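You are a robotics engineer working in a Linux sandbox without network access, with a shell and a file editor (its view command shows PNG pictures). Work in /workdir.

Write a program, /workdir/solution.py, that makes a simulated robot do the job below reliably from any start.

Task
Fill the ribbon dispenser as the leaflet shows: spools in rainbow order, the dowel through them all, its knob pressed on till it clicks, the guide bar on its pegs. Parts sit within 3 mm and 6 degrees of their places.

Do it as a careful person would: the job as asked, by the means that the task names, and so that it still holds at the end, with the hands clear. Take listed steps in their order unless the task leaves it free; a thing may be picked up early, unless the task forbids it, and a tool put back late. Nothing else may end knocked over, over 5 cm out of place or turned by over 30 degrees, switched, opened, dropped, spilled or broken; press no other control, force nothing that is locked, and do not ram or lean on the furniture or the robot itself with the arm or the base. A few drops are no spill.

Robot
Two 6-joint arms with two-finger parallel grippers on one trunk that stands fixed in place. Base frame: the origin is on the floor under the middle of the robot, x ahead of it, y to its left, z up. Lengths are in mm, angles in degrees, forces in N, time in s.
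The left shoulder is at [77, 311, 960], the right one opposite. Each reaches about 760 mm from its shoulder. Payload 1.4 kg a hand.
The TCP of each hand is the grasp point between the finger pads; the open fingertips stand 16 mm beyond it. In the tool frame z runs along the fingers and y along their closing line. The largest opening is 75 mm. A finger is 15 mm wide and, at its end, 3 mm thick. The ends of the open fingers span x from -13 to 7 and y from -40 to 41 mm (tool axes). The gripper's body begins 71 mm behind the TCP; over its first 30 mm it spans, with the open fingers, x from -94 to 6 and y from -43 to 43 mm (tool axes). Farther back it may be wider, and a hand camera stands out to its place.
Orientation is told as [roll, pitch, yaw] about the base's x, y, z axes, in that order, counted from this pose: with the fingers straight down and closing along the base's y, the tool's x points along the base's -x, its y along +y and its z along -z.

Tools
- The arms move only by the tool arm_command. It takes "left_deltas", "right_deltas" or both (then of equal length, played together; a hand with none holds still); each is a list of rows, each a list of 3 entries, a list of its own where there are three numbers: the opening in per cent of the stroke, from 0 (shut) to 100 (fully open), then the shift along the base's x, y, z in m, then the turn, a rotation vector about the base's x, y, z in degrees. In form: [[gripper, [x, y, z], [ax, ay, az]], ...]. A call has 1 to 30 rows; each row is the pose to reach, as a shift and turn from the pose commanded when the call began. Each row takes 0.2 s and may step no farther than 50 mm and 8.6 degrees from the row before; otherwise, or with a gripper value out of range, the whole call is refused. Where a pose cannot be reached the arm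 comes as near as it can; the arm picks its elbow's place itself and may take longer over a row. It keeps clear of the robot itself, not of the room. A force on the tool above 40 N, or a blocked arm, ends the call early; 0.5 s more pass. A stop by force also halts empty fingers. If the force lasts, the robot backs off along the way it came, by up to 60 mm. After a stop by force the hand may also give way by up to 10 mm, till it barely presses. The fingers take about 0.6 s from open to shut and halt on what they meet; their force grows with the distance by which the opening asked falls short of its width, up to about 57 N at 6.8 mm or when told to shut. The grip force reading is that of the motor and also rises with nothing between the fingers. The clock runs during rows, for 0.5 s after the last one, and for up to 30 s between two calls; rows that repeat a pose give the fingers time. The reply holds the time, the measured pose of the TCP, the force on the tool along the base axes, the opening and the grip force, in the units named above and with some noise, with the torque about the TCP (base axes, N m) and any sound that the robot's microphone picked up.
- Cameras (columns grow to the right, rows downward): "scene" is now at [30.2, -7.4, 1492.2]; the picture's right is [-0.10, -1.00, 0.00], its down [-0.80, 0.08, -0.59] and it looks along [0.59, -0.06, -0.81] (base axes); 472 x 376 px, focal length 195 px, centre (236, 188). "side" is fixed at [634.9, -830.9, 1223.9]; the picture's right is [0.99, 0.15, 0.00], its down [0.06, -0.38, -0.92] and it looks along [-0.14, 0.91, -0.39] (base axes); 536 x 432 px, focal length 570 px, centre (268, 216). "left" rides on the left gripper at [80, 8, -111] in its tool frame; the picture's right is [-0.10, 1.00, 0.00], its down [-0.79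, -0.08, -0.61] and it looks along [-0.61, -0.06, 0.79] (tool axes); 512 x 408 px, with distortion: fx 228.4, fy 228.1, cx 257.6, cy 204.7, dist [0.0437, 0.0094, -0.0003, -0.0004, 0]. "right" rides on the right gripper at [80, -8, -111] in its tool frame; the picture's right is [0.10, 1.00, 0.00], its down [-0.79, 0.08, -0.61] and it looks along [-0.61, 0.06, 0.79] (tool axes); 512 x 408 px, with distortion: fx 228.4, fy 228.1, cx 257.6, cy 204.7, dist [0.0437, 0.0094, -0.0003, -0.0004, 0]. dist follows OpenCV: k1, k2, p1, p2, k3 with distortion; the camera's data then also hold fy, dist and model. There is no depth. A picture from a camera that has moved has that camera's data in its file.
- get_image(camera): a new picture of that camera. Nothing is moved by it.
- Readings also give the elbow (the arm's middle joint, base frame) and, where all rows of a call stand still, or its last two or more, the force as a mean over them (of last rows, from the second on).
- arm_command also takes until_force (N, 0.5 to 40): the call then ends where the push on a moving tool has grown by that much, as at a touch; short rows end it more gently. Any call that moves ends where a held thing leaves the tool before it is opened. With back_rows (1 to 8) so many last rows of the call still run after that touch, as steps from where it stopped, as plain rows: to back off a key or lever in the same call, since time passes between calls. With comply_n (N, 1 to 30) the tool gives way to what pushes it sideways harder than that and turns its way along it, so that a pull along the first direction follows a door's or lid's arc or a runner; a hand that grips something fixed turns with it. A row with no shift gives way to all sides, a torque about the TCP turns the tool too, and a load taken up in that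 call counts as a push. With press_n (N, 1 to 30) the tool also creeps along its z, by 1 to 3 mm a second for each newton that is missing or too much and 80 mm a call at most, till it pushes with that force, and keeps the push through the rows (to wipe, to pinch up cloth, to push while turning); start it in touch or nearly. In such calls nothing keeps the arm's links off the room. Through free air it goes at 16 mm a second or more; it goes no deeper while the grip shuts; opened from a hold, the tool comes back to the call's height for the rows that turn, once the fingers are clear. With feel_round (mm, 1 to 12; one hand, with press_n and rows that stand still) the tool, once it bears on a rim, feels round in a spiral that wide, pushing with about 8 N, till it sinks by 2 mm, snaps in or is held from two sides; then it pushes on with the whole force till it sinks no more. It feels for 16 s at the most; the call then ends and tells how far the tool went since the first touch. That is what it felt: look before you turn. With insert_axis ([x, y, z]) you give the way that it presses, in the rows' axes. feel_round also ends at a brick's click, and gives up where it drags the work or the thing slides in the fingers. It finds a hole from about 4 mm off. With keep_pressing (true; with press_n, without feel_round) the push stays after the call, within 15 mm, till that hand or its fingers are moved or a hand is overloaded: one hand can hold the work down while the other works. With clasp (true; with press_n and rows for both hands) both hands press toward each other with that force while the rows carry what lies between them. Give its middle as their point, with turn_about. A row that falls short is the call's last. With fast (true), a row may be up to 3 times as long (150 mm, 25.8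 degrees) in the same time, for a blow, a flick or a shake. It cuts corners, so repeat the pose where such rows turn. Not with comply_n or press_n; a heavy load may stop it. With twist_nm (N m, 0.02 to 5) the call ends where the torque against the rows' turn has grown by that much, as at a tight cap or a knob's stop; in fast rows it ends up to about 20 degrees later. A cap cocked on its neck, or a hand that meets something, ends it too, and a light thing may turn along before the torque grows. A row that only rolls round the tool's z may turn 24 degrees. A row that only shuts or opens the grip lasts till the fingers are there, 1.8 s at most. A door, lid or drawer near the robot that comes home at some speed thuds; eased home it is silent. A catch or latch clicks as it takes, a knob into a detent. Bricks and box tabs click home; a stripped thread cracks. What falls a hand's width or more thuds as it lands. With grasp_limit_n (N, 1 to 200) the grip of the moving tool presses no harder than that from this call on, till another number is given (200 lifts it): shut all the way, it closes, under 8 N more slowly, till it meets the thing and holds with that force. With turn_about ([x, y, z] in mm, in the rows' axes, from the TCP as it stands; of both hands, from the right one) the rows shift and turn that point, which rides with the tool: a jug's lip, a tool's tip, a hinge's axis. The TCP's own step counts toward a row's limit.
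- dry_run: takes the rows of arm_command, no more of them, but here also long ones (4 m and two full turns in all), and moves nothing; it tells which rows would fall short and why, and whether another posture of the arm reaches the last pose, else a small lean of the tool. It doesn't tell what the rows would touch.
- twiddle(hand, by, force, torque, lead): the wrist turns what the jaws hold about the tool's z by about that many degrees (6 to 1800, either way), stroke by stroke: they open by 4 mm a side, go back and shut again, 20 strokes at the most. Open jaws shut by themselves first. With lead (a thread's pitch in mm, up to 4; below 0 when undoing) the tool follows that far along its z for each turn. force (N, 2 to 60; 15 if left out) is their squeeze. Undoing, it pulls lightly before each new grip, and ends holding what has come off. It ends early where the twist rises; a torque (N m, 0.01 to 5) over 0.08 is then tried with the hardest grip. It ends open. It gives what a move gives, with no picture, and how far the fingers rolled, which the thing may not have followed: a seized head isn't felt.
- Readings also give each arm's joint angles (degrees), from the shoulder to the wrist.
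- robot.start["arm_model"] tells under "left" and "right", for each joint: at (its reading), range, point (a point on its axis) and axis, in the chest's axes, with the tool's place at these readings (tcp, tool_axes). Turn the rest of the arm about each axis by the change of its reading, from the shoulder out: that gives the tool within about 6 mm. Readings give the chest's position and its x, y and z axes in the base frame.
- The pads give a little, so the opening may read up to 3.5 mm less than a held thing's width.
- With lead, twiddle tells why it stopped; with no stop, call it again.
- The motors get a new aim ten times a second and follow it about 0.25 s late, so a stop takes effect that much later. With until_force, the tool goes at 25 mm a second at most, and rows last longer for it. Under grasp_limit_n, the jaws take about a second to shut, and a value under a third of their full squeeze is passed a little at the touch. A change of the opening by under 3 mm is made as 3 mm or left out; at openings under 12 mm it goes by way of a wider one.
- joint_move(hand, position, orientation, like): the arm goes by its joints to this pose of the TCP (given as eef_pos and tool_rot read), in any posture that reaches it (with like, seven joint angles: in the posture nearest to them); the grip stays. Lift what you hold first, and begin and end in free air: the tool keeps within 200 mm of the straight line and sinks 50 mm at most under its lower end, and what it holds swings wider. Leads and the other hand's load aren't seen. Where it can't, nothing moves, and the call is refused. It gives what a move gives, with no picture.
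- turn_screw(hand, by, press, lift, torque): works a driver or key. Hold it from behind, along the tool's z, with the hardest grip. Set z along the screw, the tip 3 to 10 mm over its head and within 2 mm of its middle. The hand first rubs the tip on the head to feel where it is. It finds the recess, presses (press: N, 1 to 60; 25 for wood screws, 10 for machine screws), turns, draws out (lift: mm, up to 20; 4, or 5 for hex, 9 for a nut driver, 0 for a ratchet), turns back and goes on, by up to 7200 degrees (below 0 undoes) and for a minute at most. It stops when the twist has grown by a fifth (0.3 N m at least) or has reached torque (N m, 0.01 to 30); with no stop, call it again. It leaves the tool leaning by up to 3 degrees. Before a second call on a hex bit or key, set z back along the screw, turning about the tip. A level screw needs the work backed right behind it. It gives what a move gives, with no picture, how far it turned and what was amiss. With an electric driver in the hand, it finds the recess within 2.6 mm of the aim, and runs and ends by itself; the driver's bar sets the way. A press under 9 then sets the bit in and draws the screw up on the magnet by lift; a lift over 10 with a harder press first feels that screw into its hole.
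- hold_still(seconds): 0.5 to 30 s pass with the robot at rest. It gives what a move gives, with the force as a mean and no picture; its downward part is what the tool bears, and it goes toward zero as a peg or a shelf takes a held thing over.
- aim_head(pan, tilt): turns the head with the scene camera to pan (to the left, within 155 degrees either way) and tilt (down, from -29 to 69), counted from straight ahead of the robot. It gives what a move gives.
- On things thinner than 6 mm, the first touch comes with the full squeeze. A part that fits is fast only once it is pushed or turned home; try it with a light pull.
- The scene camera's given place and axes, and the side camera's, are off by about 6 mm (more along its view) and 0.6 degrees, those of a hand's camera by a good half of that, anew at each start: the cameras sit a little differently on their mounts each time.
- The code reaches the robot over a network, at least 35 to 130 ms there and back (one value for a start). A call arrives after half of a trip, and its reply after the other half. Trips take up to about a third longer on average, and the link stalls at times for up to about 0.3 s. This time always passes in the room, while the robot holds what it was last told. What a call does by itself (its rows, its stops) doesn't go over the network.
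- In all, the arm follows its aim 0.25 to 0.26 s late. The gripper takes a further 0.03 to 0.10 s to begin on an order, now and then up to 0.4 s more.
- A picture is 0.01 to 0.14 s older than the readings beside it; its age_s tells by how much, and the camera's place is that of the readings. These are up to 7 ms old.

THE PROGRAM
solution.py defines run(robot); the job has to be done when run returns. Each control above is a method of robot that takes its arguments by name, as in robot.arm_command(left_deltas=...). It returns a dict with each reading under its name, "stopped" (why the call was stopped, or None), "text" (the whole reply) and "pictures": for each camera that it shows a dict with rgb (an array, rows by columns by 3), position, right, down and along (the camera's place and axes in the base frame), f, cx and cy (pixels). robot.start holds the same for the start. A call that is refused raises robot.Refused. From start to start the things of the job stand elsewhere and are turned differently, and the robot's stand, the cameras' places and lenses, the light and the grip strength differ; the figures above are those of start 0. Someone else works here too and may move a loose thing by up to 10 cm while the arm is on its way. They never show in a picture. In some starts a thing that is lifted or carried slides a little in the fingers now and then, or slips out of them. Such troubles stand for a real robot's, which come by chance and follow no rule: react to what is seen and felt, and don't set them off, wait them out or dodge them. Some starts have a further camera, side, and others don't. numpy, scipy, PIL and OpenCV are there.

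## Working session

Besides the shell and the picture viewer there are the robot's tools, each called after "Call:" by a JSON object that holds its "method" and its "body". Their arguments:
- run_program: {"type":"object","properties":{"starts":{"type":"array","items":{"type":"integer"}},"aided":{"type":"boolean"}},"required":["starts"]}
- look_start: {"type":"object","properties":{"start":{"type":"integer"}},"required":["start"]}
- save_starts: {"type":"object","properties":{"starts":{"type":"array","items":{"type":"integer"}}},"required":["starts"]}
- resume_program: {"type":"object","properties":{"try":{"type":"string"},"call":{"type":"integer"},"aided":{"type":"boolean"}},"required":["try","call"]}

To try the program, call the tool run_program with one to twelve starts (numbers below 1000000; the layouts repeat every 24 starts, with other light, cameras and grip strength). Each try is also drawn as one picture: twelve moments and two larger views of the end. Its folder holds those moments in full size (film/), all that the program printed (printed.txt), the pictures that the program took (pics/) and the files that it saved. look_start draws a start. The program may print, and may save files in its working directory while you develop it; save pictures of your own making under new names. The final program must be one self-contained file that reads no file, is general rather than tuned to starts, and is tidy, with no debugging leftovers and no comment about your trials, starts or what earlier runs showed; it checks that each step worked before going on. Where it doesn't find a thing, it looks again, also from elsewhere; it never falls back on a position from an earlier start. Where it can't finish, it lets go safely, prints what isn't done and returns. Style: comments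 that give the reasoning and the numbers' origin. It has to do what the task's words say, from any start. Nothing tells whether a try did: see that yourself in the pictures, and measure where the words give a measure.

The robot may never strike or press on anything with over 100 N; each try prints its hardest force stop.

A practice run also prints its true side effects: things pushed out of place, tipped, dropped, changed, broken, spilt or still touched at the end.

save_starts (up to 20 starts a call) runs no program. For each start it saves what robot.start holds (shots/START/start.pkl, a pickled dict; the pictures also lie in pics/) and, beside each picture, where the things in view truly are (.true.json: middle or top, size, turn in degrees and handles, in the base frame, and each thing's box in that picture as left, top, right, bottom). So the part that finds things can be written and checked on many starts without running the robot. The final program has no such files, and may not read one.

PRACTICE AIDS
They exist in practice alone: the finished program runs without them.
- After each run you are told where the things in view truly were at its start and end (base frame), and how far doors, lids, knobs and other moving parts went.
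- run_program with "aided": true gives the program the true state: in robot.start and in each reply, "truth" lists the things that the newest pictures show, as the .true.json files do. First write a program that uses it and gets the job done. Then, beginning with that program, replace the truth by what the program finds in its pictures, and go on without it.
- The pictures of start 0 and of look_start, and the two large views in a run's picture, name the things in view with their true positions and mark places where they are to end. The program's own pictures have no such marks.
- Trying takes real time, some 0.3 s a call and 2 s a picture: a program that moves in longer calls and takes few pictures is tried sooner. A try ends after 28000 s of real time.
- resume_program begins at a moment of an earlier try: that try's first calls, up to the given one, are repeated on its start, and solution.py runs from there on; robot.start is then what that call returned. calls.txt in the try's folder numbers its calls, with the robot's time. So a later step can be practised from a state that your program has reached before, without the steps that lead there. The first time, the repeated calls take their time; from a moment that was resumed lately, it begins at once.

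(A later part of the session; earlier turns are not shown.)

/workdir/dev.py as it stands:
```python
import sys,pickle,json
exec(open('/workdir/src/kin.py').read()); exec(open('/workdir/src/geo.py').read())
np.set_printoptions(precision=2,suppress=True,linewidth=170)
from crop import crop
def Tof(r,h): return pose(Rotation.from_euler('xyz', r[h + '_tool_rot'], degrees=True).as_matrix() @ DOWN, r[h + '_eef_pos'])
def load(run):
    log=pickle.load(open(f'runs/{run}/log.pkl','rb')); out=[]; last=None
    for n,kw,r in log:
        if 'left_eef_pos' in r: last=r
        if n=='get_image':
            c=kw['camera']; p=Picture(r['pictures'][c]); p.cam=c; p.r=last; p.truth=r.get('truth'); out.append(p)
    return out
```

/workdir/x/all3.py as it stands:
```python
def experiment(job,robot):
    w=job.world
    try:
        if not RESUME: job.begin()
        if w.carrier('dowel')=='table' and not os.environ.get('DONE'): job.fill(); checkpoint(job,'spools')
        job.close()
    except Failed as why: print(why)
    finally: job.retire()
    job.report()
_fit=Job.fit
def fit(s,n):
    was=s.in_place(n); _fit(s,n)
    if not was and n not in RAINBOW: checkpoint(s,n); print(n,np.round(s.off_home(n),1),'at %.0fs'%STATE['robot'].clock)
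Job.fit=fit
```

```bash
cd /workdir && cat s/h_hands.py
```

```text
# ---------------------------------------------------------------------------------------- hands

# Places on the table within the arms' reach, for keeping track of a search.
SPOTS = np.array([(x, y, TABLE_Z + 20.0) for x in range(0, 800, 30) for y in range(-600, 900, 30)
                  if x > 170 or abs(y) > 450])
# The way out of the cradle for each kind of part, and how far along it the part is free.
EXITS = {'spool': (Z, 58), 'dowel': (X, 202), 'knob': (-X, 15), 'bar': (Z, 13)}


def course(start, legs):
    """Rows on straight legs. A leg is its number of rows and the values at its end."""
    ends = [np.array(end, float) for _, end in [(0, start), *legs]]
    return np.concatenate([np.linspace(a, b, rows + 1)[1:] for (rows, _), a, b in zip(legs, ends, ends[1:])])


def row(by=0 * Z, spin=0 * Z, push=0 * Z):
    return np.hstack([by, spin, push])


class Hands:
    """Moving, looking, gripping and letting go."""

    def __init__(self, robot):
        self.rig = Rig(robot)
        self.world = self.rig.world
        self.room = Room(self.world)
        self.planner = Planner(self.room)
        self.unseen = np.ones(len(SPOTS))
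        self.seen = set()  # the parts that the last picture showed
        self.missed = {}  # name: the places at which the part was missed in this step, since it was last gripped

    # Moving.

    def check_grips(self):
        for hand in SIDE:
            if (load := self.world.load(hand)) and self.world.opening[hand] < 3:
                self.world.lose(load)
                raise Failed(f'the {load} slipped out of the {hand} hand')

    def go(self, hand, path, give=7.0):
        """Follows a path. The arm yields some 5 mm for each newton, so if it comes to rest
        more than `give` mm short, it has met something."""
        give += 12 * (self.rig.guesses[hand] == 0)
        for rows in (path, path[-1:]):
            stopped = self.rig.follow(hand, rows)
            self.check_grips()
            if stopped:
                raise Failed(f'the {hand} hand was stopped ({stopped})')
            short = norm((tool_at(hand, path[-1]) - tool_at(hand, self.world.q[hand]))[:3, 3])
            if short < give:
                return
        self.rig.relax(hand)
        self.rig.guesses[hand] = 0  # or else its aim is not what it was thought to be
        raise Failed(f'the {hand} hand was held up {short:.0f} mm short')

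    def path_through(self, hand, poses):
        """The readings for poses that begin at the present one. The joints' slack follows their way."""
        way = self.world.way[hand]
        last = self.rig.ways(hand, self.world.readings_for(hand, poses, way))[-1]
        path = self.world.readings_for(hand, poses, np.linspace(way, last, len(poses)))
        if leeway(path).min() < min(leeway(path[0]), 0) - 1:
            raise Failed(f'the {hand} hand is at the end of its reach')
        return path

    def slide(self, hand, T, step=12.0, give=7.0):
        """Straight to a pose, by so many mm a row."""
        self.go(hand, paced(hand, self.path_through(hand, line(self.world.tool(hand), T, 12)), step, step / 3), give)

    def engagement(self, hand):
        """How deep the hand's load is in the cradle, on the dowel or on the pegs; 0 if it is free."""
        name = self.world.load(hand)
        if not name:
            return 0
        (axis, free), off = EXITS[kind(name)], (self.world.between('cradle', name) - HOMES[name])[:3, 3]
        return max(free - off @ axis, 0) if norm(np.cross(off, axis)) < 20 else 0

    def free_hands(self):
        return [hand for hand in SIDE if not self.engagement(hand)]

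    def withdraw(self, hand):
        """Takes the load back the way it came."""
        world, depth = self.world, self.engagement(hand)
        if depth:
            axis = world.pose('cradle')[:3, :3] @ EXITS[kind(world.load(hand))][0]
            self.slide(hand, moved(world.tool(hand), (depth + 10) * axis), 6, 15)

    def travel(self, hand, q):
        if np.abs(q - self.world.q[hand]).max() > 1.5:
            self.withdraw(hand)
            self.go(hand, self.room.route(hand, q), 12)
            # Near the stretch, or twice its friction's band off its aim, the arm may still be swinging.
            if q[2] < 50 or np.abs(q - self.world.q[hand])[:3].max() > 0.8:
                self.rig.rest([hand])

    def come(self, hand, T):
        """To a pose, by whatever way is free."""
        q = self.world.readings_for(hand, T)
        if leeway(q) < -1:
            raise Failed(f'the {hand} hand is at the end of its reach')
        self.travel(hand, q)

    def park(self, hand):
        self.travel(hand, PARKED[hand])

    def trim(self, hand, T, points, within):
        """Brings points of the tool's frame to where the pose T puts them, to within so many mm.
        Where a shake makes it worse, the hand touches something."""
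        world, bias, before = self.world, 0, np.inf
        for _ in range(5):
            off = norm(apply(world.tool(hand), points) - apply(T, points)).max()
            if off < within or off > max(before, 2 * within):
                return
            q = world.readings_for(hand, T)
            self.rig.shake(hand, q + bias)
            bias, before = np.clip(bias + 0.5 * (q - world.q[hand]), -0.3, 0.3), off

    def frame_at(self, hand, T, point):
        """The cradle's axes, set where the tool's pose T puts a point of the load."""
        world = self.world
        return pose(world.pose('cradle')[:3, :3], apply(T @ world.between(hand, world.load(hand)), point))

    def feel(self, hand, zero, point, rows):
        """Moves the load in touch with the work. A row is a shift from the tool's pose `zero`, a turn about a point
        of the load, and that point's push, all in the cradle's axes. A hand that holds the dowel pushes against it."""
        world, other, frame = self.world, OTHER[hand], self.frame_at(hand, zero, point)
        rows = rows[[*range(len(rows)), -1]]
        point, forces = apply(inv(zero), frame[:3, 3]), rows[:, 6:] @ frame[:3, :3].T
        pushes = {hand: (self.path_through(hand, frame @ twist(rows[:, :6]) @ inv(frame) @ zero), point, forces)}
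        if world.load(other) == 'dowel':
            pushes[other] = np.tile(world.q[other], (len(rows), 1)), world.between(other, 'dowel')[:3, 3], -forces
        self.rig.press(pushes)
        self.check_grips()

    def feel_through(self, hand, zero, point, legs):
        """The same on straight legs from where the hand is."""
        frame = self.frame_at(hand, zero, point)
        here = twist_of(inv(frame) @ self.world.tool(hand) @ inv(zero) @ frame)
        self.feel(hand, zero, point, course(row(here[:3], here[3:]), legs))

    def rub(self, hand, touching, point, push, stroke, asides):
        """Draws a point of the load to and fro over a hole under a light push, each stroke so many mm aside.
        At the tool's pose `touching` it would just enter."""
        side = unit(np.cross(push, stroke))
        ends = [end * (-1) ** i * stroke + aside * side for i, aside in enumerate(asides) for end in (-1, 1)]
        legs = [(count, row(end, push=push)) for count, end in zip([4, 6, 1, 6, 1, 6], ends)]
        self.feel_through(hand, touching, point, legs + [(3, row(push=push))])

    def hook(self, hand, touching, point, push, drag):
        """Puts the load's hole over a pin that it fits closely. Tilted, the hole's rim is drawn onto the pin,
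        catches there and centres itself from up to 3 mm aside; then the load is set straight.
        The friction on the pin is about as great as the push, and has to be pulled against."""
        world, ahead, frame = self.world, unit(push), self.frame_at(hand, touching, point)
        tilts = np.outer([15, 12, 9, 6], np.cross(ahead, drag))
        room = leeway(world.readings_for(hand, frame @ turn(tilts, -4 * ahead) @ inv(frame) @ touching))
        tilt = tilts[np.argmax(np.minimum(room, 2))]
        poised, landed = row(-4 * ahead - 3.5 * drag, tilt), row(-3.5 * drag, tilt, push)
        caught = row(ahead + 4 * drag, tilt, push + drag)
        straight = row(2 * ahead + 2 * drag, push=1.25 * push + 0.3 * drag)
        legs = [(5, poised), (4, landed), (1, landed), (9, caught), (2, caught), (7, straight)]
        self.feel_through(hand, touching, point, legs)

    # Looking.

    def study(self, picture, wanted=()):
        world = self.world
        self.seen = seen = world.study(picture, wanted)
        if sum(world.carrier(name) == 'cradle' for name in seen) > 2:  # the spools in it tell where it is
            seen.add('cradle')
            world.misses['cradle'] = 0
        if 'cradle' in seen and world.carrier('dowel') == 'cradle':  # and it tells where the hidden dowel is
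            seen.add('dowel')
        self.room.update()
        spots = apply(inv(world.camera(picture.hand)), SPOTS)
        self.unseen *= 1 - 0.7 * (picture.sees(spots) & (norm(spots) < 550))
        return seen

    def look(self, hand, *wanted):
        """Takes a picture, and tells whether it shows all that is wanted."""
        return set(wanted) <= self.study(self.rig.picture(hand), wanted)

    def in_view(self, hand, q, points):
        """For each posture and point: is the point in the clear part of the picture, and how far is it?"""
        sights = apply(inv(self.world.tool(hand, q=q)), points) - LENS[hand][:3, 3]
        slopes = sights[..., :2] / np.maximum(sights[..., 2:], 1)
        return (slopes[..., 0] < 0) & (slopes[..., 0] > -0.62) & (np.abs(slopes[..., 1]) < 0.9), norm(sights)

    def search(self, names):
        """Looks over the table till the parts are found: first around where they were, or near the others.
        Every second look follows up a glimpse, if there is one, from nearer by."""
        world = self.world
        self.unseen[:] = np.maximum(self.unseen, 0.5 * any(name in world.parts for name in names))

        def around(places, mm):
            return np.exp(-0.5 * (norm(SPOTS[:, None, :2] - np.array(places)[:, :2]).min(1) / mm) ** 2)

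        for looks in range(16):
            missing = [name for name in names if not world.knows(name)]
            if not missing:
                return
            lost = [name for name in missing if name in world.parts]
            glimpses = [world.glimpses.pop(name) for name in missing if name in world.glimpses and looks % 2]
            if glimpses:
                self.survey(around(glimpses, 25) + 1e-9, 240, 320, missing if looks > 7 else lost)
            else:
                hints = [world.pose(name)[:3, 3] for name in lost or world.parts] or [(450, 100)]
                weights = self.unseen ** 2 * (around(hints, 70 + 15 * looks if lost else 170) + 0.002)
                self.survey(weights, 260, 420, missing if looks > 7 else lost)
        missing = [name for name in names if not world.knows(name)]
        if missing:
            raise Failed('not found: ' + ', '.join(missing))

    def survey(self, weights, near, far, wanted):
        """Takes the picture that shows most of the weighted spots from so many mm away."""
        world, options = self.world, []
        targets = world.random.choice(SPOTS, 4, p=weights / weights.sum())
        for hand, target in itertools.product(self.free_hands(), targets):
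            q = self.room.views(hand, target, near, far)
            q = q[self.room.clearance_at(hand, q) > 25] if len(q) else q
            if len(q):
                T = world.tool(hand, q=q)
                clear, distance = self.in_view(hand, q, SPOTS)
                # Steep views part the spools of a row best. The unknown is kept 110 mm below the gripper.
                steep = np.clip((T[:, 2, 3:] - TABLE_Z + 100) / distance - 0.45, 0, 0.35)
                centres, radii = self.room.balls(T, STROKE, self.room.held(hand))
                high = (centres[..., 2] - radii).min(1) > TABLE_Z + 110
                gain = (clear * (distance < 1.25 * far) * steep) @ weights * high
                gain *= (0.4 if world.load(hand) else 1) / (1 + norm(q - world.q[hand]) / 300)
                options.append((gain.max(), hand, q[gain.argmax()]))
        gain, hand, q = max(options, key=lambda option: option[0], default=(0, None, None))
        if gain > 0:
            self.travel(hand, q)
            self.look(hand, *wanted)

    def viewpoint(self, hand, groups, near, liking, busy=()):
        """The posture with the freest sight of some groups of points, and its worth, to which liking(q, rays)
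        adds. It keeps clear of the other arm's coming postures, `busy`."""
        world, other, points = self.world, OTHER[hand], np.vstack(groups)
        rooms = [self.room] + [self.room.supposing(other, posture) for posture in busy]
        scene = {name: entry for name, entry in world.scene().items() if name != hand}

        def best_of(q, count):
            eyes = apply(world.tool(hand, q=q), LENS[hand][:3, 3])
            clear, distance = self.in_view(hand, q, points)
            for i, point in enumerate(points):
                rays, arm = unit(eyes - point), arm_balls(other, world.q[other]) - point
                reach = np.clip(rays @ arm.T, 0, distance[:, i, None])
                clear[:, i] &= cast(point + 4 * rays.mean(0), rays, scene)[0] > distance[:, i] - 10
                clear[:, i] &= norm(reach[..., None] * rays[:, None] - arm).min(1) > ARM_RADIUS
            ends = np.cumsum([len(group) for group in groups[:-1]], dtype=int)
            shares = [group.mean(1) for group in np.split(clear, ends, 1)]
            # From under 35 degrees the parts stand against things that have no model, not against the mat.
            rays = unit(points.mean(0) - eyes)
            worth = np.mean(shares, 0) + 0.5 * np.min(shares, 0) - np.abs(distance.mean(1) - near) / 500
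            worth += liking(q, rays) - 5 * np.maximum(rays[:, 2] + 0.57, 0) - 0.3 * np.maximum(3 - leeway(q), 0)
            rated = np.full(len(q), -np.inf)  # clearance is slow to reckon, so only for those that may still win
            for some in np.array_split(np.argsort(-worth), len(q) // 60 + 1):
                if worth[some[0]] > rated.max():
                    lacks = [np.maximum(24 - room.clearance_at(hand, q[some]), 0) for room in rooms]
                    rated[some] = worth[some] - 0.1 * sum(lacks)
            order = np.argsort(-rated)[:count]
            return q[order], rated[order]

        views = self.room.views(hand, points.mean(0), near - 30, near + 170)
        q, worth = best_of(np.vstack([world.q[hand], PARKED[hand], views]), 8)
        for degrees in (8, 4):
            q, worth = best_of(np.vstack([q, q.repeat(40, 0) + world.random.normal(0, degrees, (40 * len(q), 6))]), 5)
        return q[0], worth[0]

    def inspect(self, name, hand=None, like=None, way=0.4 * Z):
        """Looks closely at a part, if possible from a posture like the given one, and along a direction
        whose length tells how much that matters. Returns the hand that saw it, if one did."""
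        world, options = self.world, []
        points = apply(world.pose(name), {'cradle': [45 * Z], 'bar': [-70 * X, 0 * X, 70 * X]}.get(name, [0 * X]))
        for hand in [hand] if hand else self.free_hands():
            near = world.q[hand] if like is None else like
            q, worth = self.viewpoint(hand, [points], 220, lambda q, rays: np.abs(rays @ way) - norm(q - near) / 200)
            options.append((worth - 0.4 * bool(world.load(hand)), hand, q))
        _, hand, q = max(options, key=lambda option: option[0])
        self.travel(hand, q)
        return self.look(hand, name) and hand

    def examine_knob(self):
        """The knob's outline is much the same however it lies. So it is looked at from above and,
        unless it plainly stands on its hole, from two sides."""
        world, scores = self.world, 0.1 * (np.arange(len(KNOB_LIES)) == 0)
        for way in (Z, X, Y):
            hand = self.inspect('knob', way=4 * way)
            self.confirm('knob', hand)
            worlds, fits = zip(*(world.try_knob(self.rig.pictures[hand], lie) for lie in KNOB_LIES))
            scores = scores + fits
            world.become(worlds[scores.argmax()])
            if scores[0] > scores[1:].max() + 0.2:
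                return

    def examine_bar(self):
        """A look from the side tells which way the labels of a fallen bar face."""
        hand = self.inspect('bar', way=4 * np.cross(Z, self.world.pose('bar')[:3, 0]))
        self.confirm('bar', hand and self.world.discover(self.rig.pictures[hand], 'bar', range(len(LIES['bar']))))

    def locate(self, name):
        """Makes sure of a part that was missed: by a closer look, or else by a search."""
        world = self.world
        if world.misses[name] == 1 and world.carrier(name) in ('table', 'cradle') and not self.inspect(name):
            world.lose(name)
        self.search([name])

    def approach(self, hand, name, goal, helped=False):
        """To the pose goal(), which depends on a part, and a look at that part, if need be with the other hand's
        help. If the arm's errors there are still unsure by over 4 mm, it first looks from further off."""
        world, planned = self.world, goal()
        q = world.readings_for(hand, planned)
        if np.trace(world.doubt(lambda x: inv(world.tool(hand, x, q)) @ world.pose(name, x))) > 4 ** 2:
            self.confirm(name, self.inspect(name, hand, q))
            self.expect(name, planned, goal(), 40, 20)
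        self.come(hand, goal())
        self.confirm(name, self.look(hand, name) or helped and self.inspect(name, OTHER[hand]))

    def confirm(self, name, seen):
        """Ends the round if a part was missed. But where that has happened twice before, and each time another
        view has found it in the same place, it is this view that fails, as when a deep shadow hides an edge."""
        if not seen:
            places = self.missed.setdefault(name, [])
            places.append(self.world.pose(name)[:3, 3])
            if (norm(places - places[-1]) < 6).sum() < 3:
                self.world.misses[name] += 1
                raise Failed(f'the {name} was not seen where it was expected')
            self.world.misses[name] = 0

    @staticmethod
    def expect(name, planned, found, mm, degrees):
        if not alike(planned, found, mm, degrees):
            raise Failed(f'the {name} lies otherwise than planned')

    # Gripping.

    def close_on(self, hand, name, width, grasp, ease):
        """Grips a part; `grasp` is the tool's pose in the part's frame, planned with this ease."""
        world, rig = self.world, self.rig

        def goal(back=50):
            return world.pose(name) @ grasp @ shift(-back * Z)

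        def gap(opening):
            poses = np.array([goal(back) for back in (0, 20, 50)])
            return self.room.clearance(hand, poses, opening, None, [name], 6.0).min()

        openings = [min(width + extra, STROKE) for extra in (22, 16, 12, 9, 6)]
        rig.grip[hand] = max(openings, key=lambda opening: min(gap(opening), (opening - width) / 2))
        self.approach(hand, name, goal)
        try:
            for back in (22, 0):
                self.expect(name, world.tool(hand), goal(back + 25), 15, 10)
                if gap(width + 6) < -3 - ease:
                    raise Failed(f'the fingers have no room at the {name}')
                self.slide(hand, goal(back))
                if back:
                    self.look(hand, name)
            self.trim(hand, goal(0), np.zeros((1, 3)), 3)
            if abs(rig.set_grip(hand, 0) - width + 1.5) > 3.5:
                raise Failed(f'the fingers shut to {world.opening[hand]:.0f} mm on the {name}')
        except Failed:
            world.nudge(name, 5, 8)
            self.let_go(hand, rig.grip[hand] or width + 8)
            raise
        self.room.admit(name)

    def hold(self, hand, name):
        """From now on the part rides on the hand. The pads have centred it and turned it parallel to them."""
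        world = self.world
        place = world.between(hand, name)
        if name == 'bar':
            face = place[:3, np.abs(place[1, :3]).argmax()]
            across = np.cross(face, Y) * np.sign(face[1])
        else:
            across = np.cross(place[:3, 0], place[:3, 0] * [1, 0, 1])
        pinch = apply(place, (inv(place)[:3, 3] @ X) * X)
        place = shift(pinch * [1, 0, 1]) @ turn(np.degrees(across)) @ shift(-pinch) @ place
        from_pinch = np.vstack([lever(place[:3, 3] - pinch * [1, 0, 1]), np.eye(6)[3:]])
        covariance = from_pinch @ spread([1.5, 0.3, 1.5], [0.6, 2, 0.6]) @ from_pinch.T
        world.put(name, hand, world.tool(hand) @ place, along(place, covariance))
        self.missed.pop(name, None)

    def get_clear(self, hand, first):
        """Moves by a short first leg, which frees the hand, and then on by 33 mm: in the same direction
        if there is room and reach for that, else up and aside."""
        world, start = self.world, self.world.tool(hand)
        free = moved(start, first)
        onward = [33 * unit(first), 33 * Z, *(33 * Z + 30 * turns(Z, range(0, 360, 45))[:, :3, 0])]

        def ease(way):
            q = world.readings_for(hand, way[4:])
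            return min(self.room.clearance_at(hand, q).min(), leeway(q).min(), 2)

        way = max((np.vstack([line(start, free, 3), line(free, moved(free, by), 8)]) for by in onward), key=ease)
        self.go(hand, paced(hand, self.path_through(hand, way), 12, 4), 9)

    def let_go(self, hand, opening):
        self.rig.set_grip(hand, opening)
        self.get_clear(hand, -15 * self.world.tool(hand)[:3, 2])

    def release(self, hand, name, wider):
        """Lets a part go by opening so many mm, and makes sure that it is there: from elsewhere if it is hidden."""
        self.let_go(hand, self.world.opening[hand] + wider)
        self.confirm(name, self.look(hand, name) or self.inspect(name))

    def fetch(self, name, putters, berths=()):
        """Takes a part, if possible so that one of the putters can put it in, or else out of the way of the
        cradle's `berths`. Returns the hand."""
        self.locate(name)
        if name == 'knob':
            self.examine_knob()
        elif name == 'bar' and self.world.pose(name)[2, 2] < 0.9:
            self.examine_bar()
        for ease in EASES:
            rating, hand, width, grasp = self.planner.best_grasp(name, putters, ease, berths)
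            if rating > -np.inf:
                break
        else:
            self.world.misses[name] = 1
            raise Failed(f'no grasp for the {name}')
        self.park(OTHER[hand])
        self.close_on(hand, name, width, grasp, ease)
        self.hold(hand, name)
        self.get_clear(hand, 12 * Z)
        return hand

    def set_down(self, hand, putters=tuple(SIDE), berths=()):
        """Puts the load down for a while."""
        world, name = self.world, self.world.load(hand)
        self.withdraw(hand)
        self.look(hand, name)
        place = self.planner.resting_place(hand, putters, berths)

        def goal(up):
            return moved(self.planner.letting_go(hand, place), up * Z)

        if OTHER[hand] in self.free_hands():
            self.park(OTHER[hand])
        self.come(hand, goal(45))
        self.look(hand, name)
        self.slide(hand, goal(12))
        self.slide(hand, goal(-1), 4, 12)
        aside, tilt = (world.pose(name) - place)[:3, 3] * [1, 1, 0], 1 if name in BEDS else 0.2
        world.put(name, 'table', moved(place, aside), along(place, spread([3, 3, 0.5], [tilt, tilt, 4])))
        self.release(hand, name, 8)

    def lower(self, hand):
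        """Where no good place for the load is found, it is let go on whatever lies below it."""
        world, name = self.world, self.world.load(hand)
        if not self.engagement(hand):
            height = apply(world.pose(name), SHAPES[name].corners)[:, 2].min() - TABLE_Z
            with contextlib.suppress(Failed):
                self.slide(hand, moved(world.tool(hand), -height * Z), 8)
        world.lose(name)
        self.let_go(hand, world.opening[hand] + 8)
```

```bash
cd /workdir && cat s/i_job.py s/z_run.py
```

```text
# ------------------------------------------------------------------------------------------ job

STEPS = [*RAINBOW, 'dowel', 'knob', 'bar']
# How far the dowel is from home when its tip meets the near end plate, and when the shoulder behind
# the tip meets the near and the far one. The knob meets the tip 12 mm from home, the bar its pegs 10.7.
TIP_MEETS, SHOULDER_MEETS = 196, (184, 10)
SINK = 0.5  # the dowel's play in the end plates' holes


class Job(Hands):
    """The leaflet's steps."""

    def __init__(self, robot):
        super().__init__(robot)
        self.pressed_at = []  # the cradle's poses at which the knob has been tried

    def off_home(self, name):
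        """How many mm and degrees a part is from its place in the cradle."""
        place = inv(HOMES[name]) @ self.world.between('cradle', name)
        tilt = angle(place[:3, 0] * (1 if name in ('dowel', 'knob') else np.sign(place[0, 0])), X)
        return norm(place[:3, 3]), max(tilt, angle(place[:3, 2], Z) if name == 'bar' else 0)

    def in_place(self, name):
        """A spool that isn't down in its slot lies on a divider, which is 19 mm higher. A bar that isn't
        on its pegs lies 10 mm higher, or at least as far aside."""
        world = self.world
        if name != 'bar' and world.carrier('knob') == 'cradle':  # it locks the dowel and the spools in
            return True
        if name == 'knob' or name not in world.parts or world.misses[name] or world.carrier(name) in SIDE:
            return False
        if name == 'bar' and (world.between('cradle', name) - HOMES[name])[2, 3] > 2.5:
            return False
        return (np.array(self.off_home(name)) < {'spool': (6, 9), 'dowel': (2.5, 4), 'bar': (5, 4)}[kind(name)]).all()

    def seating(self, hand, turning=0):
        """The rating and the best of the load's like poses in the cradle, for the way in which it is held."""
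        name, grasp = self.world.load(hand), self.planner.present_grasp(hand)
        ratings, seats = self.planner.settings(hand, name, grasp, [OTHER[hand]], 2, turning)
        return ratings[0], seats[0]

    def seat_for(self, hand, turning=0):
        rating, seat = self.seating(hand, turning)
        if rating == -np.inf:
            raise Failed(f'the {self.world.load(hand)} can not be put in as it is held')
        return seat

    def empty_hands(self, but=None):
        """A dowel that is well into the cradle is left there."""
        for hand in SIDE:
            if self.world.load(hand) in (None, but):
                continue
            if self.world.load(hand) == 'dowel' and self.engagement(hand) > 120:
                self.leave_dowel(hand)
            else:
                self.set_down(hand)

    def pick(self, name, putters=tuple(SIDE)):
        """Gets a part into a hand that can put it in, by way of the table if need be. Returns the hand."""
        self.empty_hands(name)
        for _ in range(3):
            hand = self.world.carrier(name)
            if hand not in SIDE:
                hand = self.fetch(name, putters)
            if hand in putters and self.seating(hand)[0] > -np.inf:
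                return hand
            self.set_down(hand, putters)
        raise Failed(f'no grasp serves to put the {name} in')

    def carrying(self, hand, place):
        """The tool's pose that brings its load to a pose in the cradle's frame."""
        return self.world.pose('cradle') @ place @ self.world.between(self.world.load(hand), hand)

    def doubt_in_cradle(self, name, point):
        """The covariance of a part's point along the cradle's axes."""
        world, axes = self.world, self.world.between('cradle', name)[:3, :3]
        return axes @ world.doubt(lambda x: inv(world.pose('cradle', x)) @ world.pose(name, x) @ shift(point)) @ axes.T

    def least_sure(self, name, point):
        """The direction across the dowel's line, in the cradle's axes, along which a part's point is least sure."""
        return np.r_[0, np.linalg.eigh(self.doubt_in_cradle(name, point)[1:, 1:])[1][:, -1]]

    def watch(self, eye, name, point, on_part, on_cradle, busy, anew=False):
        """The idle hand looks at a fit, across the direction in which a point of the part is least sure, or
        anew, across its last line of sight. It stays where it is if that will do, and goes elsewhere if the
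        picture leaves the fit unsure. Where it has no good view, the busy hand's own camera helps out."""
        world = self.world
        spreads, axes = np.linalg.eigh(self.doubt_in_cradle(name, point))
        axis, weight = axes[:, -1], np.clip(2 * np.sqrt(spreads[-1]) - 0.8, 0, 1.5)
        if anew:
            axis, weight = unit((apply(inv(world.pose('cradle')), world.camera(eye)[:3, 3]) - BORE) * [0, 1, 1]), 2.5
        axis = world.pose('cradle')[:3, :3] @ axis
        groups = [apply(world.pose(name), on_part), apply(world.pose('cradle'), on_cradle)]
        for staying in (-0.3 if anew else 0.45, -0.5, -1):
            def liking(q, rays):
                way = norm(q - world.q[eye])
                return staying * (way < 1 + 20 * (staying < 0)) - way / 800 - weight * (rays @ axis) ** 2

            q, worth = self.viewpoint(eye, groups, 190, liking, busy)
            self.travel(eye, q)
            cameras = [eye, OTHER[eye]] if worth < 0.3 else [eye]
            seen = set.union(*(self.study(self.rig.picture(hand), ('cradle', name)) for hand in cameras))
            if 'cradle' in seen and (name in seen or np.trace(self.doubt_in_cradle(name, point)) < 3 ** 2):
                return
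        self.confirm('cradle', 'cradle' in seen)

    # The spools.

    def lay_spool(self, name):
        world, hand = self.world, self.pick(name)
        seat = self.seat_for(hand)
        # On the way down it keeps to the middle between the end plate and its neighbours.
        slot = seat[0, 3]
        walls = [-PLATE[0] - 11.1, PLATE[0] + 11.1] + [HOMES[spool][0, 3] for spool in RAINBOW if self.in_place(spool)]
        left, right = (min([34] + [side * (wall - slot) for wall in walls if side * (wall - slot) > 0])
                       for side in (-1, 1))
        aside = (right - left) / 2

        def goal(x=aside, z=BORE[2] + 64):
            return self.carrying(hand, moved(seat, [x, 0, z - seat[2, 3]]))

        self.approach(hand, 'cradle', goal)
        seat = self.seat_for(hand, 0.01)  # now that the grip has been seen
        if norm(turn_of(inv(world.tool(hand)) @ goal())) > 20:
            self.come(hand, goal())
        if abs(world.between('cradle', name)[0, 3] - slot - aside) > 1.2:  # there may be only 3 mm to spare
            self.slide(hand, goal())
        self.slide(hand, goal(aside, BORE[2] + 25))
        self.look(hand, 'cradle', name)
        self.confirm('cradle', 'cradle' in self.seen)
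        if abs(aside) > 1:
            self.slide(hand, goal(0, BORE[2] + 24))
        # Held up more than 13 mm short, it rides on a divider. Lower down it is in its slot, wedged by a
        # degree or two of tilt, and drops home when it is let go.
        for stroke in (5, 8, 0):
            self.slide(hand, goal(0, seat[2, 3]), 8, 30)
            height = world.between('cradle', name)[2, 3]
            if height < BORE[2] + 13:
                break
            if not stroke:
                raise Failed(f'the {name} spool did not go down into its slot')
            self.rub(hand, goal(0, height), 0 * X, -0.5 * Z, stroke * X, (0, 0))
        drop = (HOMES[name] - world.between('cradle', name))[2, 3]
        world.put(name, 'cradle', moved(world.pose(name), drop * Z), spread(2, 4))
        world.nudge('cradle', 1, 0.5)
        self.release(hand, name, 7)

    # The dowel.

    def dowel_out(self):
        """How far the dowel still has to go."""
        return self.world.between('cradle', 'dowel')[0, 3] - HOMES['dowel'][0, 3]

    def pin_dowel(self):
        """The holes that the dowel has entered leave it only so much play."""
        world, out = self.world, self.dowel_out()
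        for x, entered in zip((87, -87), SHOULDER_MEETS):
            def in_hole(state):
                dowel = inv(world.pose('cradle', state)) @ world.pose('dowel', state)
                return shift(-BORE) @ dowel @ shift((x - 102 - out) * X)

            if out < entered + 9:
                world.pin(in_hole, [1000] + [0.5 if out < entered - 2 else 1.2] * 2)

    def watch_dowel(self, hand, seat, to, anew=False):
        """Looks at the dowel from where the idle hand won't be in the way till it is `to` from home.
        Returns how far out it is."""
        world, out = self.world, self.dowel_out()
        outside = np.outer([1, 0.8, 0.4], -np.clip(out + 5, 14, 204) * X) + 5 * seat[2, :3]
        busy = [world.readings_for(hand, self.carrying(hand, moved(seat, at * X))) for at in (out, to)]
        tops = [[87, 11, 68], [30, 11, 65], [-20, 11, 65]]
        self.watch(OTHER[hand], 'dowel', DOWEL_TIP * X * (out > TIP_MEETS - 3), outside, tops, busy, anew)
        self.pin_dowel()
        return self.dowel_out()

    def start_dowel(self, hand):
        """Puts the tip into the near end plate, where it has 1.5 mm of play all round. If a plain poke misses,
        the fit is looked at from elsewhere, and the tip feels for the hole with less than slides the cradle."""
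        world, seat, tip = self.world, self.seat_for(hand), DOWEL_TIP * X

        def goal(out, up=0):
            return self.carrying(hand, moved(seat, [out, 0, up]))

        self.look(hand, 'dowel')
        self.come(hand, goal(230, 30))
        self.look(hand, 'dowel')
        self.watch_dowel(hand, seat, 200)
        for tried in range(4):
            self.slide(hand, goal(TIP_MEETS + 10), 12, 12)
            for looks in range(3):
                self.look(hand, 'dowel')
                self.watch_dowel(hand, seat, 170, tried > 0 and looks == 0)
                if np.trace(self.doubt_in_cradle('dowel', tip)[1:, 1:]) < 0.9 ** 2:
                    break
            self.slide(hand, goal(TIP_MEETS + 5), 4)
            if tried:
                stroke = apply(turn(90 * (tried - 1) * X), 7 * self.least_sure('dowel', tip))
                self.rub(hand, goal(TIP_MEETS), tip, -0.5 * X, stroke, (0, 1.8, -1.8))
            else:
                self.trim(hand, goal(TIP_MEETS + 5), apply(world.between(hand, 'dowel'), [tip]), 1.5)
            self.slide(hand, goal(TIP_MEETS - 7), 3, 15)
            world.add_doubt('cradle', spread([3, 1.5, 0], [0, 0, 1.5]))
            if self.watch_dowel(hand, seat, 130) < TIP_MEETS - 3:
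                return
            world.add_doubt('dowel', spread(0.5, 1))
        raise Failed('the tip did not find the hole')

    def work_in(self, hand, catch, centring):
        """Works the dowel's square shoulder past the edge that it meets at `catch`. The cradle slides at under 1 N,
        so a plain push would only shove it. A sway that dies away leaves the cradle in line with the dowel;
        then a slow nod under a light push finds the height."""
        before, grip = (catch + 2.5 - self.dowel_out()) * X, self.world.between('dowel', hand)[:3, 3]
        sways = [(2, row(before, (-1) ** i * sway * Z)) for i, sway in enumerate(np.arange(2.4, 0.7, -0.2))] * centring
        nod = [(count, row(before - by * X, tilt * Y, -0.5 * X))
               for count, by, tilt in ((4, 2.5, -1.2), (11, 4, 1.2), (11, 5.5, -1.2), (3, 7, 0))]
        rows, start = course(row(), [(2, row(before)), *sways, (2, row(before)), *nod]), self.world.tool(hand)
        for part in np.split(rows, [-29]):
            self.feel(hand, start, grip, part)

    def push_dowel(self, hand, end):
        """Pushes it in by stages till it is `end` from home. After each stage a look tells whether the
        dowel went in or took the cradle along."""
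        world, (near, far) = self.world, SHOULDER_MEETS
        seat = HOMES['dowel'] @ turn(twist_of(world.between('cradle', 'dowel'))[3] * X)
        stages = (near - 6, near), (125, None), (75, None), (26, None), (far + 5, None), (far - 6, far), (0, None)
        for to, catch in stages:
            to = max(to, end)
            for tried in itertools.count():
                before = self.dowel_out()
                if before < to + (4.5 if to else 1.5):
                    break
                if tried == (4 if catch else 2):
                    if self.engagement(hand) > 120:  # a new grip is free of the twist that may jam it
                        self.leave_dowel(hand)
                    raise Failed(f'the dowel is stuck {before:.0f} mm short')
                if catch or tried:
                    self.work_in(hand, catch or before, bool(catch))
                else:
                    goal = self.carrying(hand, moved(seat, (to or -1) * X))
                    self.slide(hand, goal, min(2 + (before - to) / 8, 8), 15)
                world.add_doubt('cradle', spread([2 + (before - to) / 5, 1.5, 0], [0, 0, 1.5]))
                self.watch_dowel(hand, seat, max(to - 60, 0))

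    def leave_dowel(self, hand):
        """Let go, it sinks by its play in the holes. Where it seems to be beyond home, it is unsure by so much."""
        world, out = self.world, self.dowel_out()
        place = world.pose('cradle') @ moved(HOMES['dowel'], [max(out, 0), 0, -SINK])
        world.put('dowel', 'cradle', place, spread([max(-out, 1.5), 0.3, 0.3], 0.15 if out < 9 else 1))
        self.let_go(hand, world.opening[hand] + 10)
        self.look(hand, 'dowel')

    def grip_dowel(self, hands, choices, push=0):
        """Grips the dowel that lies in the cradle, fit for a push, by the first choice that serves.
        A choice is some grasps and the motions that are to follow. Returns the hand."""
        world, force = self.world, -push * self.world.pose('cradle')[:3, 0]
        for ease, (grasps, then) in itertools.product(EASES, choices):
            options = []
            for hand in hands:
                ignore = [] if push else [OTHER[hand]]
                ratings, poses = self.planner.takings(hand, 'dowel', grasps, ignore, then, force, ease)
                ratings = ratings - grasps.costs
                options.append((ratings.max(), hand, poses[ratings.argmax()]))
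            rating, hand, grasp = max(options, key=lambda option: option[0])
            if rating > -np.inf:
                break
        else:
            self.inspect('dowel')  # it may lie otherwise than is thought
            raise Failed('no grasp for the dowel in the cradle')
        if not push:
            self.park(OTHER[hand])
        self.close_on(hand, 'dowel', grasps.width, grasp, ease)
        self.hold(hand, 'dowel')
        world.nudge('cradle', 1.5, 1.5)
        self.look(hand, 'cradle')
        self.pin_dowel()
        return hand

    def thread_dowel(self, name):
        """Goes on from wherever the dowel is. Where the fingers that brought it would meet the end plate,
        it is left sticking out, and the next round takes it by its head, or else nearer to that."""
        world, hand = self.world, self.world.carrier(name)
        if hand == 'cradle':
            self.empty_hands()
            self.locate(name)
            gains = [(grasps, self.dowel_out() - self.planner.shortfall(grasps).min()) for grasps in GRASPS[name]]
            hand = self.grip_dowel(SIDE, [(grasps, [(shift(-gain * world.pose('cradle')[:3, 0]), [])])
                                          for grasps, gain in gains if grasps is HEAD or gain > 20])
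        elif hand not in SIDE or not self.engagement(hand) or self.dowel_out() > TIP_MEETS - 3:
            hand = self.pick(name)
            self.start_dowel(hand)
        short = self.planner.shortfall(self.planner.present_grasp(hand))[0]
        self.push_dowel(hand, max(short, 26) if short > 3 else 0)
        self.leave_dowel(hand)

    # The cradle.

    def slide_cradle(self, target):
        """Slides it over the table to a pose, by an end plate."""
        world = self.world
        self.empty_hands()
        way = line(world.pose('cradle'), target, 8)
        if self.planner.bar_in_way(way):
            self.set_down(self.fetch('bar', SIDE, way), SIDE, way)
        for ease in EASES:
            rating, hand, grasp = self.planner.sliding(target, (), ease)
            if rating > -np.inf:
                break
        else:
            raise Failed('no grasp for the cradle')
        self.park(OTHER[hand])
        self.close_on(hand, 'cradle', PLATES.width, grasp, ease)
        world.nudge('cradle', 2, 1.5)
        self.look(hand, 'cradle')
        held = world.between('cradle', hand)
        try:
            # The joints trail by 7 mm under the drag; the hand then goes back to where the cradle has got to.
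            path = self.path_through(hand, line(world.pose('cradle'), target, 20) @ held)
            self.go(hand, paced(hand, path, 8, 2.5), 30)
            self.rig.relax(hand)
        finally:
            T = world.tool(hand) @ inv(held)
            flat = turn(turn_of(T) * Z, [*T[:2, 3], TABLE_Z])
            world.put('cradle', 'table', flat, spread([3, 3, 0.05], [0.02, 0.02, 3]))
            self.look(hand, 'cradle')
            self.let_go(hand, STROKE)
        self.confirm('cradle', self.inspect('cradle'))

    # The knob.

    def knob_out(self, hand):
        """How far the knob still has to go; more than 4 mm aside, it has slipped past the tip.
        Each hand sees how its part stands to the cradle."""
        self.look(hand, 'knob', 'cradle')
        self.look(OTHER[hand], 'cradle')
        off = self.world.between('dowel', 'knob')[:3, 3] + 204 * X
        return abs(off[0]) + 2 * max(norm(off[1:]) - 4, 0)

    def squeeze(self, hand, force):
        """Both hands push toward each other and ease off again. That takes one call, since an arm that still
        presses hard at a call's end counts as blocked."""
        count, push = int(force / 2) + 2, row(push=force * X)
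        self.feel_through(hand, self.world.tool(hand), 10 * X, [(count, push), (2, push), (count // 2 + 1, row())])

    def clicked(self):
        return 'snap' in self.rig.heard or 'click' in self.rig.heard

    def slip_knob_on(self, hand, goal):
        """Once on the tip the knob goes to within 7 mm of home under 3 N and a wobble; off it, it stays 12 mm out."""
        world, phases = self.world, np.arange(16) * np.pi / 4
        wobble = course(row(3 * X, push=1.5 * X), [(16, row(6 * X, push=3 * X)), (3, row(6 * X))])
        wobble[:16, 4:6] = np.linspace(3, 1, 16)[:, None] * np.c_[np.cos(phases), np.sin(phases)]
        for aside in (0, 0, 2.5, -2.5, 4.5, -4.5):
            self.slide(hand, goal(18), 4, 15)
            self.look(hand, 'knob', 'cradle')
            self.pin_dowel()
            touching = goal(12, 0, aside)
            self.hook(hand, touching, 10 * X, 1.2 * X, -Z)
            self.feel(hand, touching, 10 * X, wobble)
            world.nudge('cradle', 1, 0.5)
            if self.knob_out(hand) < 8.5:
                return
            world.nudge('knob', 1, 2)
        raise Failed('the knob did not find the tip')

    def press_knob(self, name):
        """One hand holds the dowel's head, which would else slide out, and the other presses."""
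        world = self.world
        hand, place = self.planner.pressing(self.pressed_at)
        self.pressed_at.append(place)
        if not np.allclose(place, world.pose('cradle')):
            self.slide_cradle(place)
        if self.dowel_out() > 3.5:
            self.fit('dowel')
        other, seat = OTHER[hand], self.seat_for(self.pick(name, [hand]))

        def goal(out, up=0, aside=0):
            return self.carrying(hand, moved(seat, [-out, aside, up - SINK]))

        self.approach(hand, 'cradle', lambda: goal(40, 25), helped=True)  # its own camera may hang low
        self.slide(hand, goal(26))
        self.look(hand, name)
        for _ in range(3):
            on_knob, on_cradle = [12 * X, 7 * X + 11 * seat[2, :3]], [[-102, 11, 41], [-87, 11, 68], [-30, 11, 65]]
            self.watch(other, name, 10 * X, on_knob, on_cradle, [])
            if (doubt := np.sqrt(np.trace(self.doubt_in_cradle(name, 10 * X)))) < 0.7:
                break
        if doubt > 2:
            raise Failed('it can not be seen how the knob is held')
        self.grip_dowel([other], [(HEAD, [])], PRESS)
        try:
            self.look(hand, name)
            self.rig.heard = ''
            self.slip_knob_on(hand, goal)
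            for force in (PRESS, 1.25 * PRESS, 1.5 * PRESS):
                if not self.clicked():
                    self.squeeze(hand, force)
            if not self.clicked() and self.knob_out(hand) > 3:
                raise Failed('the knob does not go home')
            world.put(name, 'cradle', world.pose('cradle') @ HOMES[name], spread(1.5, 2))
            self.let_go(hand, 32)
        finally:
            self.withdraw(hand)
            world.nudge('cradle', 2, 1)
            self.look(other, 'cradle')
            self.leave_dowel(other)

    # The bar.

    def hang_bar(self, hand, touching):
        """Its top tilts away from the spools. A rocking that dies away then works both holes down."""
        rocking = [(2, row(-(3 + i / 2) * Z, (-1) ** i * (1 - i / 10) * np.array([3, 0.7, 0.7]), -1.5 * Z))
                   for i in range(8)]
        self.hook(hand, touching, -10 * Z, -1.2 * Z, Y)
        self.feel(hand, touching, -10 * Z, course(row(2 * (Y - Z), push=-1.5 * Z), rocking + [(3, row(-6 * Z))]))

    def set_bar(self, name):
        world, hand = self.world, self.pick(name)
        seat, holes = self.seat_for(hand), np.array([[-70, 0, 0], [70, 0, 0]])

        def goal(up, aside=0):
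            return self.carrying(hand, moved(seat, [aside, 0, up]))

        def height():
            on_bar, on_cradle = [[x, 0, 10] for x in (-80, -50, 50, 80)], [[x, 11, 68] for x in (-87, 0, 87)]
            self.watch(OTHER[hand], name, holes[0], on_bar, on_cradle, [world.readings_for(hand, goal(0))])
            return (world.between('cradle', name) - HOMES[name])[2, 3]

        self.approach(hand, 'cradle', lambda: goal(60))
        self.slide(hand, goal(16))
        for _ in range(3):
            self.look(hand, name)
            height()
            if np.trace(self.doubt_in_cradle(name, holes[0])) < 0.6 ** 2:
                break
        for aside in (0, 0, 2.5, -2.5, 4, -4):
            self.slide(hand, goal(15), 3, 15)
            self.look(hand, name)
            self.hang_bar(hand, goal(10.7, aside))
            world.nudge('cradle', 2, 1)
            self.look(hand, name)
            if height() < 8:
                break
        else:
            raise Failed('the bar did not find its pegs')
        self.slide(hand, goal(-2), 2, 15)
        world.put(name, 'cradle', world.pose(name), spread(1.5, 2))
        world.nudge('cradle', 2, 1)
        self.release(hand, name, 9)

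    # The whole.

    def stand_back(self):
        for hand in [*SIDE] * 2:
            with contextlib.suppress(*SETBACKS):
                if not self.world.load(hand):
                    self.park(hand)

    def persist(self, what, step, done, rounds=8):
        """Repeats a step till it has worked. Each round starts from what is known then, and from the third on
        with the empty hands out of the way. A grip that has failed twice is given up for a new one."""
        self.missed = {}
        for tried in range(rounds):
            if done():
                return
            if tried > 1:
                self.stand_back()
            try:
                self.locate('cradle')
                if tried and tried % 2 == 0:
                    self.empty_hands()
                step()
            except SETBACKS as why:
                print(f'{what}: {why}')
        if not done():
            raise Failed(f'{what}: given up')

    def fit(self, name):
        ways = {'spool': self.lay_spool, 'dowel': self.thread_dowel, 'knob': self.press_knob, 'bar': self.set_bar}

        def step():
            self.locate(name)
            if not self.in_place(name):
                ways[kind(name)](name)

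        self.persist(name, step, lambda: self.in_place(name))
        if name in RAINBOW:
            self.world.put(name, 'cradle', self.world.pose('cradle') @ HOMES[name], spread([0.6, 0.3, 0.3], 1.5))

    def review(self, names):
        """Looks at the parts till each has been seen or missed."""
        while names:
            if not self.inspect(names[len(names) // 2]):
                self.world.misses[names[len(names) // 2]] = 1
            names = [name for name in names if name not in self.seen and not self.world.misses[name]]

    def begin(self):
        for picture in list(self.rig.pictures.values()):
            self.study(picture)
        self.persist('the parts', lambda: self.search(list(SHAPES)), lambda: all(map(self.world.knows, SHAPES)))

    def fill(self):
        """The dowel will lock the spools in, so they are looked over once more when all six are laid."""
        for name in RAINBOW:
            self.fit(name)
        with contextlib.suppress(*SETBACKS):
            self.review(RAINBOW)
        for name in RAINBOW:
            self.fit(name)

    def close(self):
        stood = self.world.pose('cradle')

        def move_back():
            """Not quite all the way, as the bar may lie close beside the old place."""
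            way = line(self.world.pose('cradle'), stood, 21)
            self.slide_cradle(next(T for T in way if alike(stood, T, 20, 12)))

        self.fit('dowel')
        self.fit('knob')
        try:  # to well within the 50 mm and 30 degrees that a thing may end from its place
            self.persist('moving the cradle back', move_back,
                         lambda: alike(stood, self.world.pose('cradle'), 35, 20), 3)
        except Failed as why:
            print(why)
        self.fit('bar')

    def retire(self):
        """Puts down what is still held and takes both hands away."""
        for _ in range(2):
            with contextlib.suppress(*SETBACKS):
                self.empty_hands()
        for hand in SIDE:
            with contextlib.suppress(*SETBACKS):
                if self.world.load(hand):
                    self.lower(hand)
        self.stand_back()

    def report(self):
        undone = [name for name in STEPS if not self.in_place(name)]
        if 'knob' not in undone and not self.clicked():
            undone.append('knob (it is on, but no click was heard)')
        print('Not done: ' + ', '.join(undone) if undone else 'The dispenser is filled.')


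def run(robot):
    job = Job(robot)
    try:
        job.begin()
        job.fill()
        job.close()
    except SETBACKS as why:
        print(why)
    finally:
        job.retire()
    job.report()
```

```bash
cd /workdir && export OMP_NUM_THREADS=1 && (time T=400 python3 fake.py 12 x/all3.py) 2>&1 | tail -25
```

```text
--- layout 12
dowel [0.5 0. ] at 352s
knob [0. 0.] at 477s
bar [2. 0.] at 542s
The dispenser is filled.
sim 551s real 72s calls 248 wall 83

real	1m13.147s
user	1m10.821s
sys	0m1.965s
```

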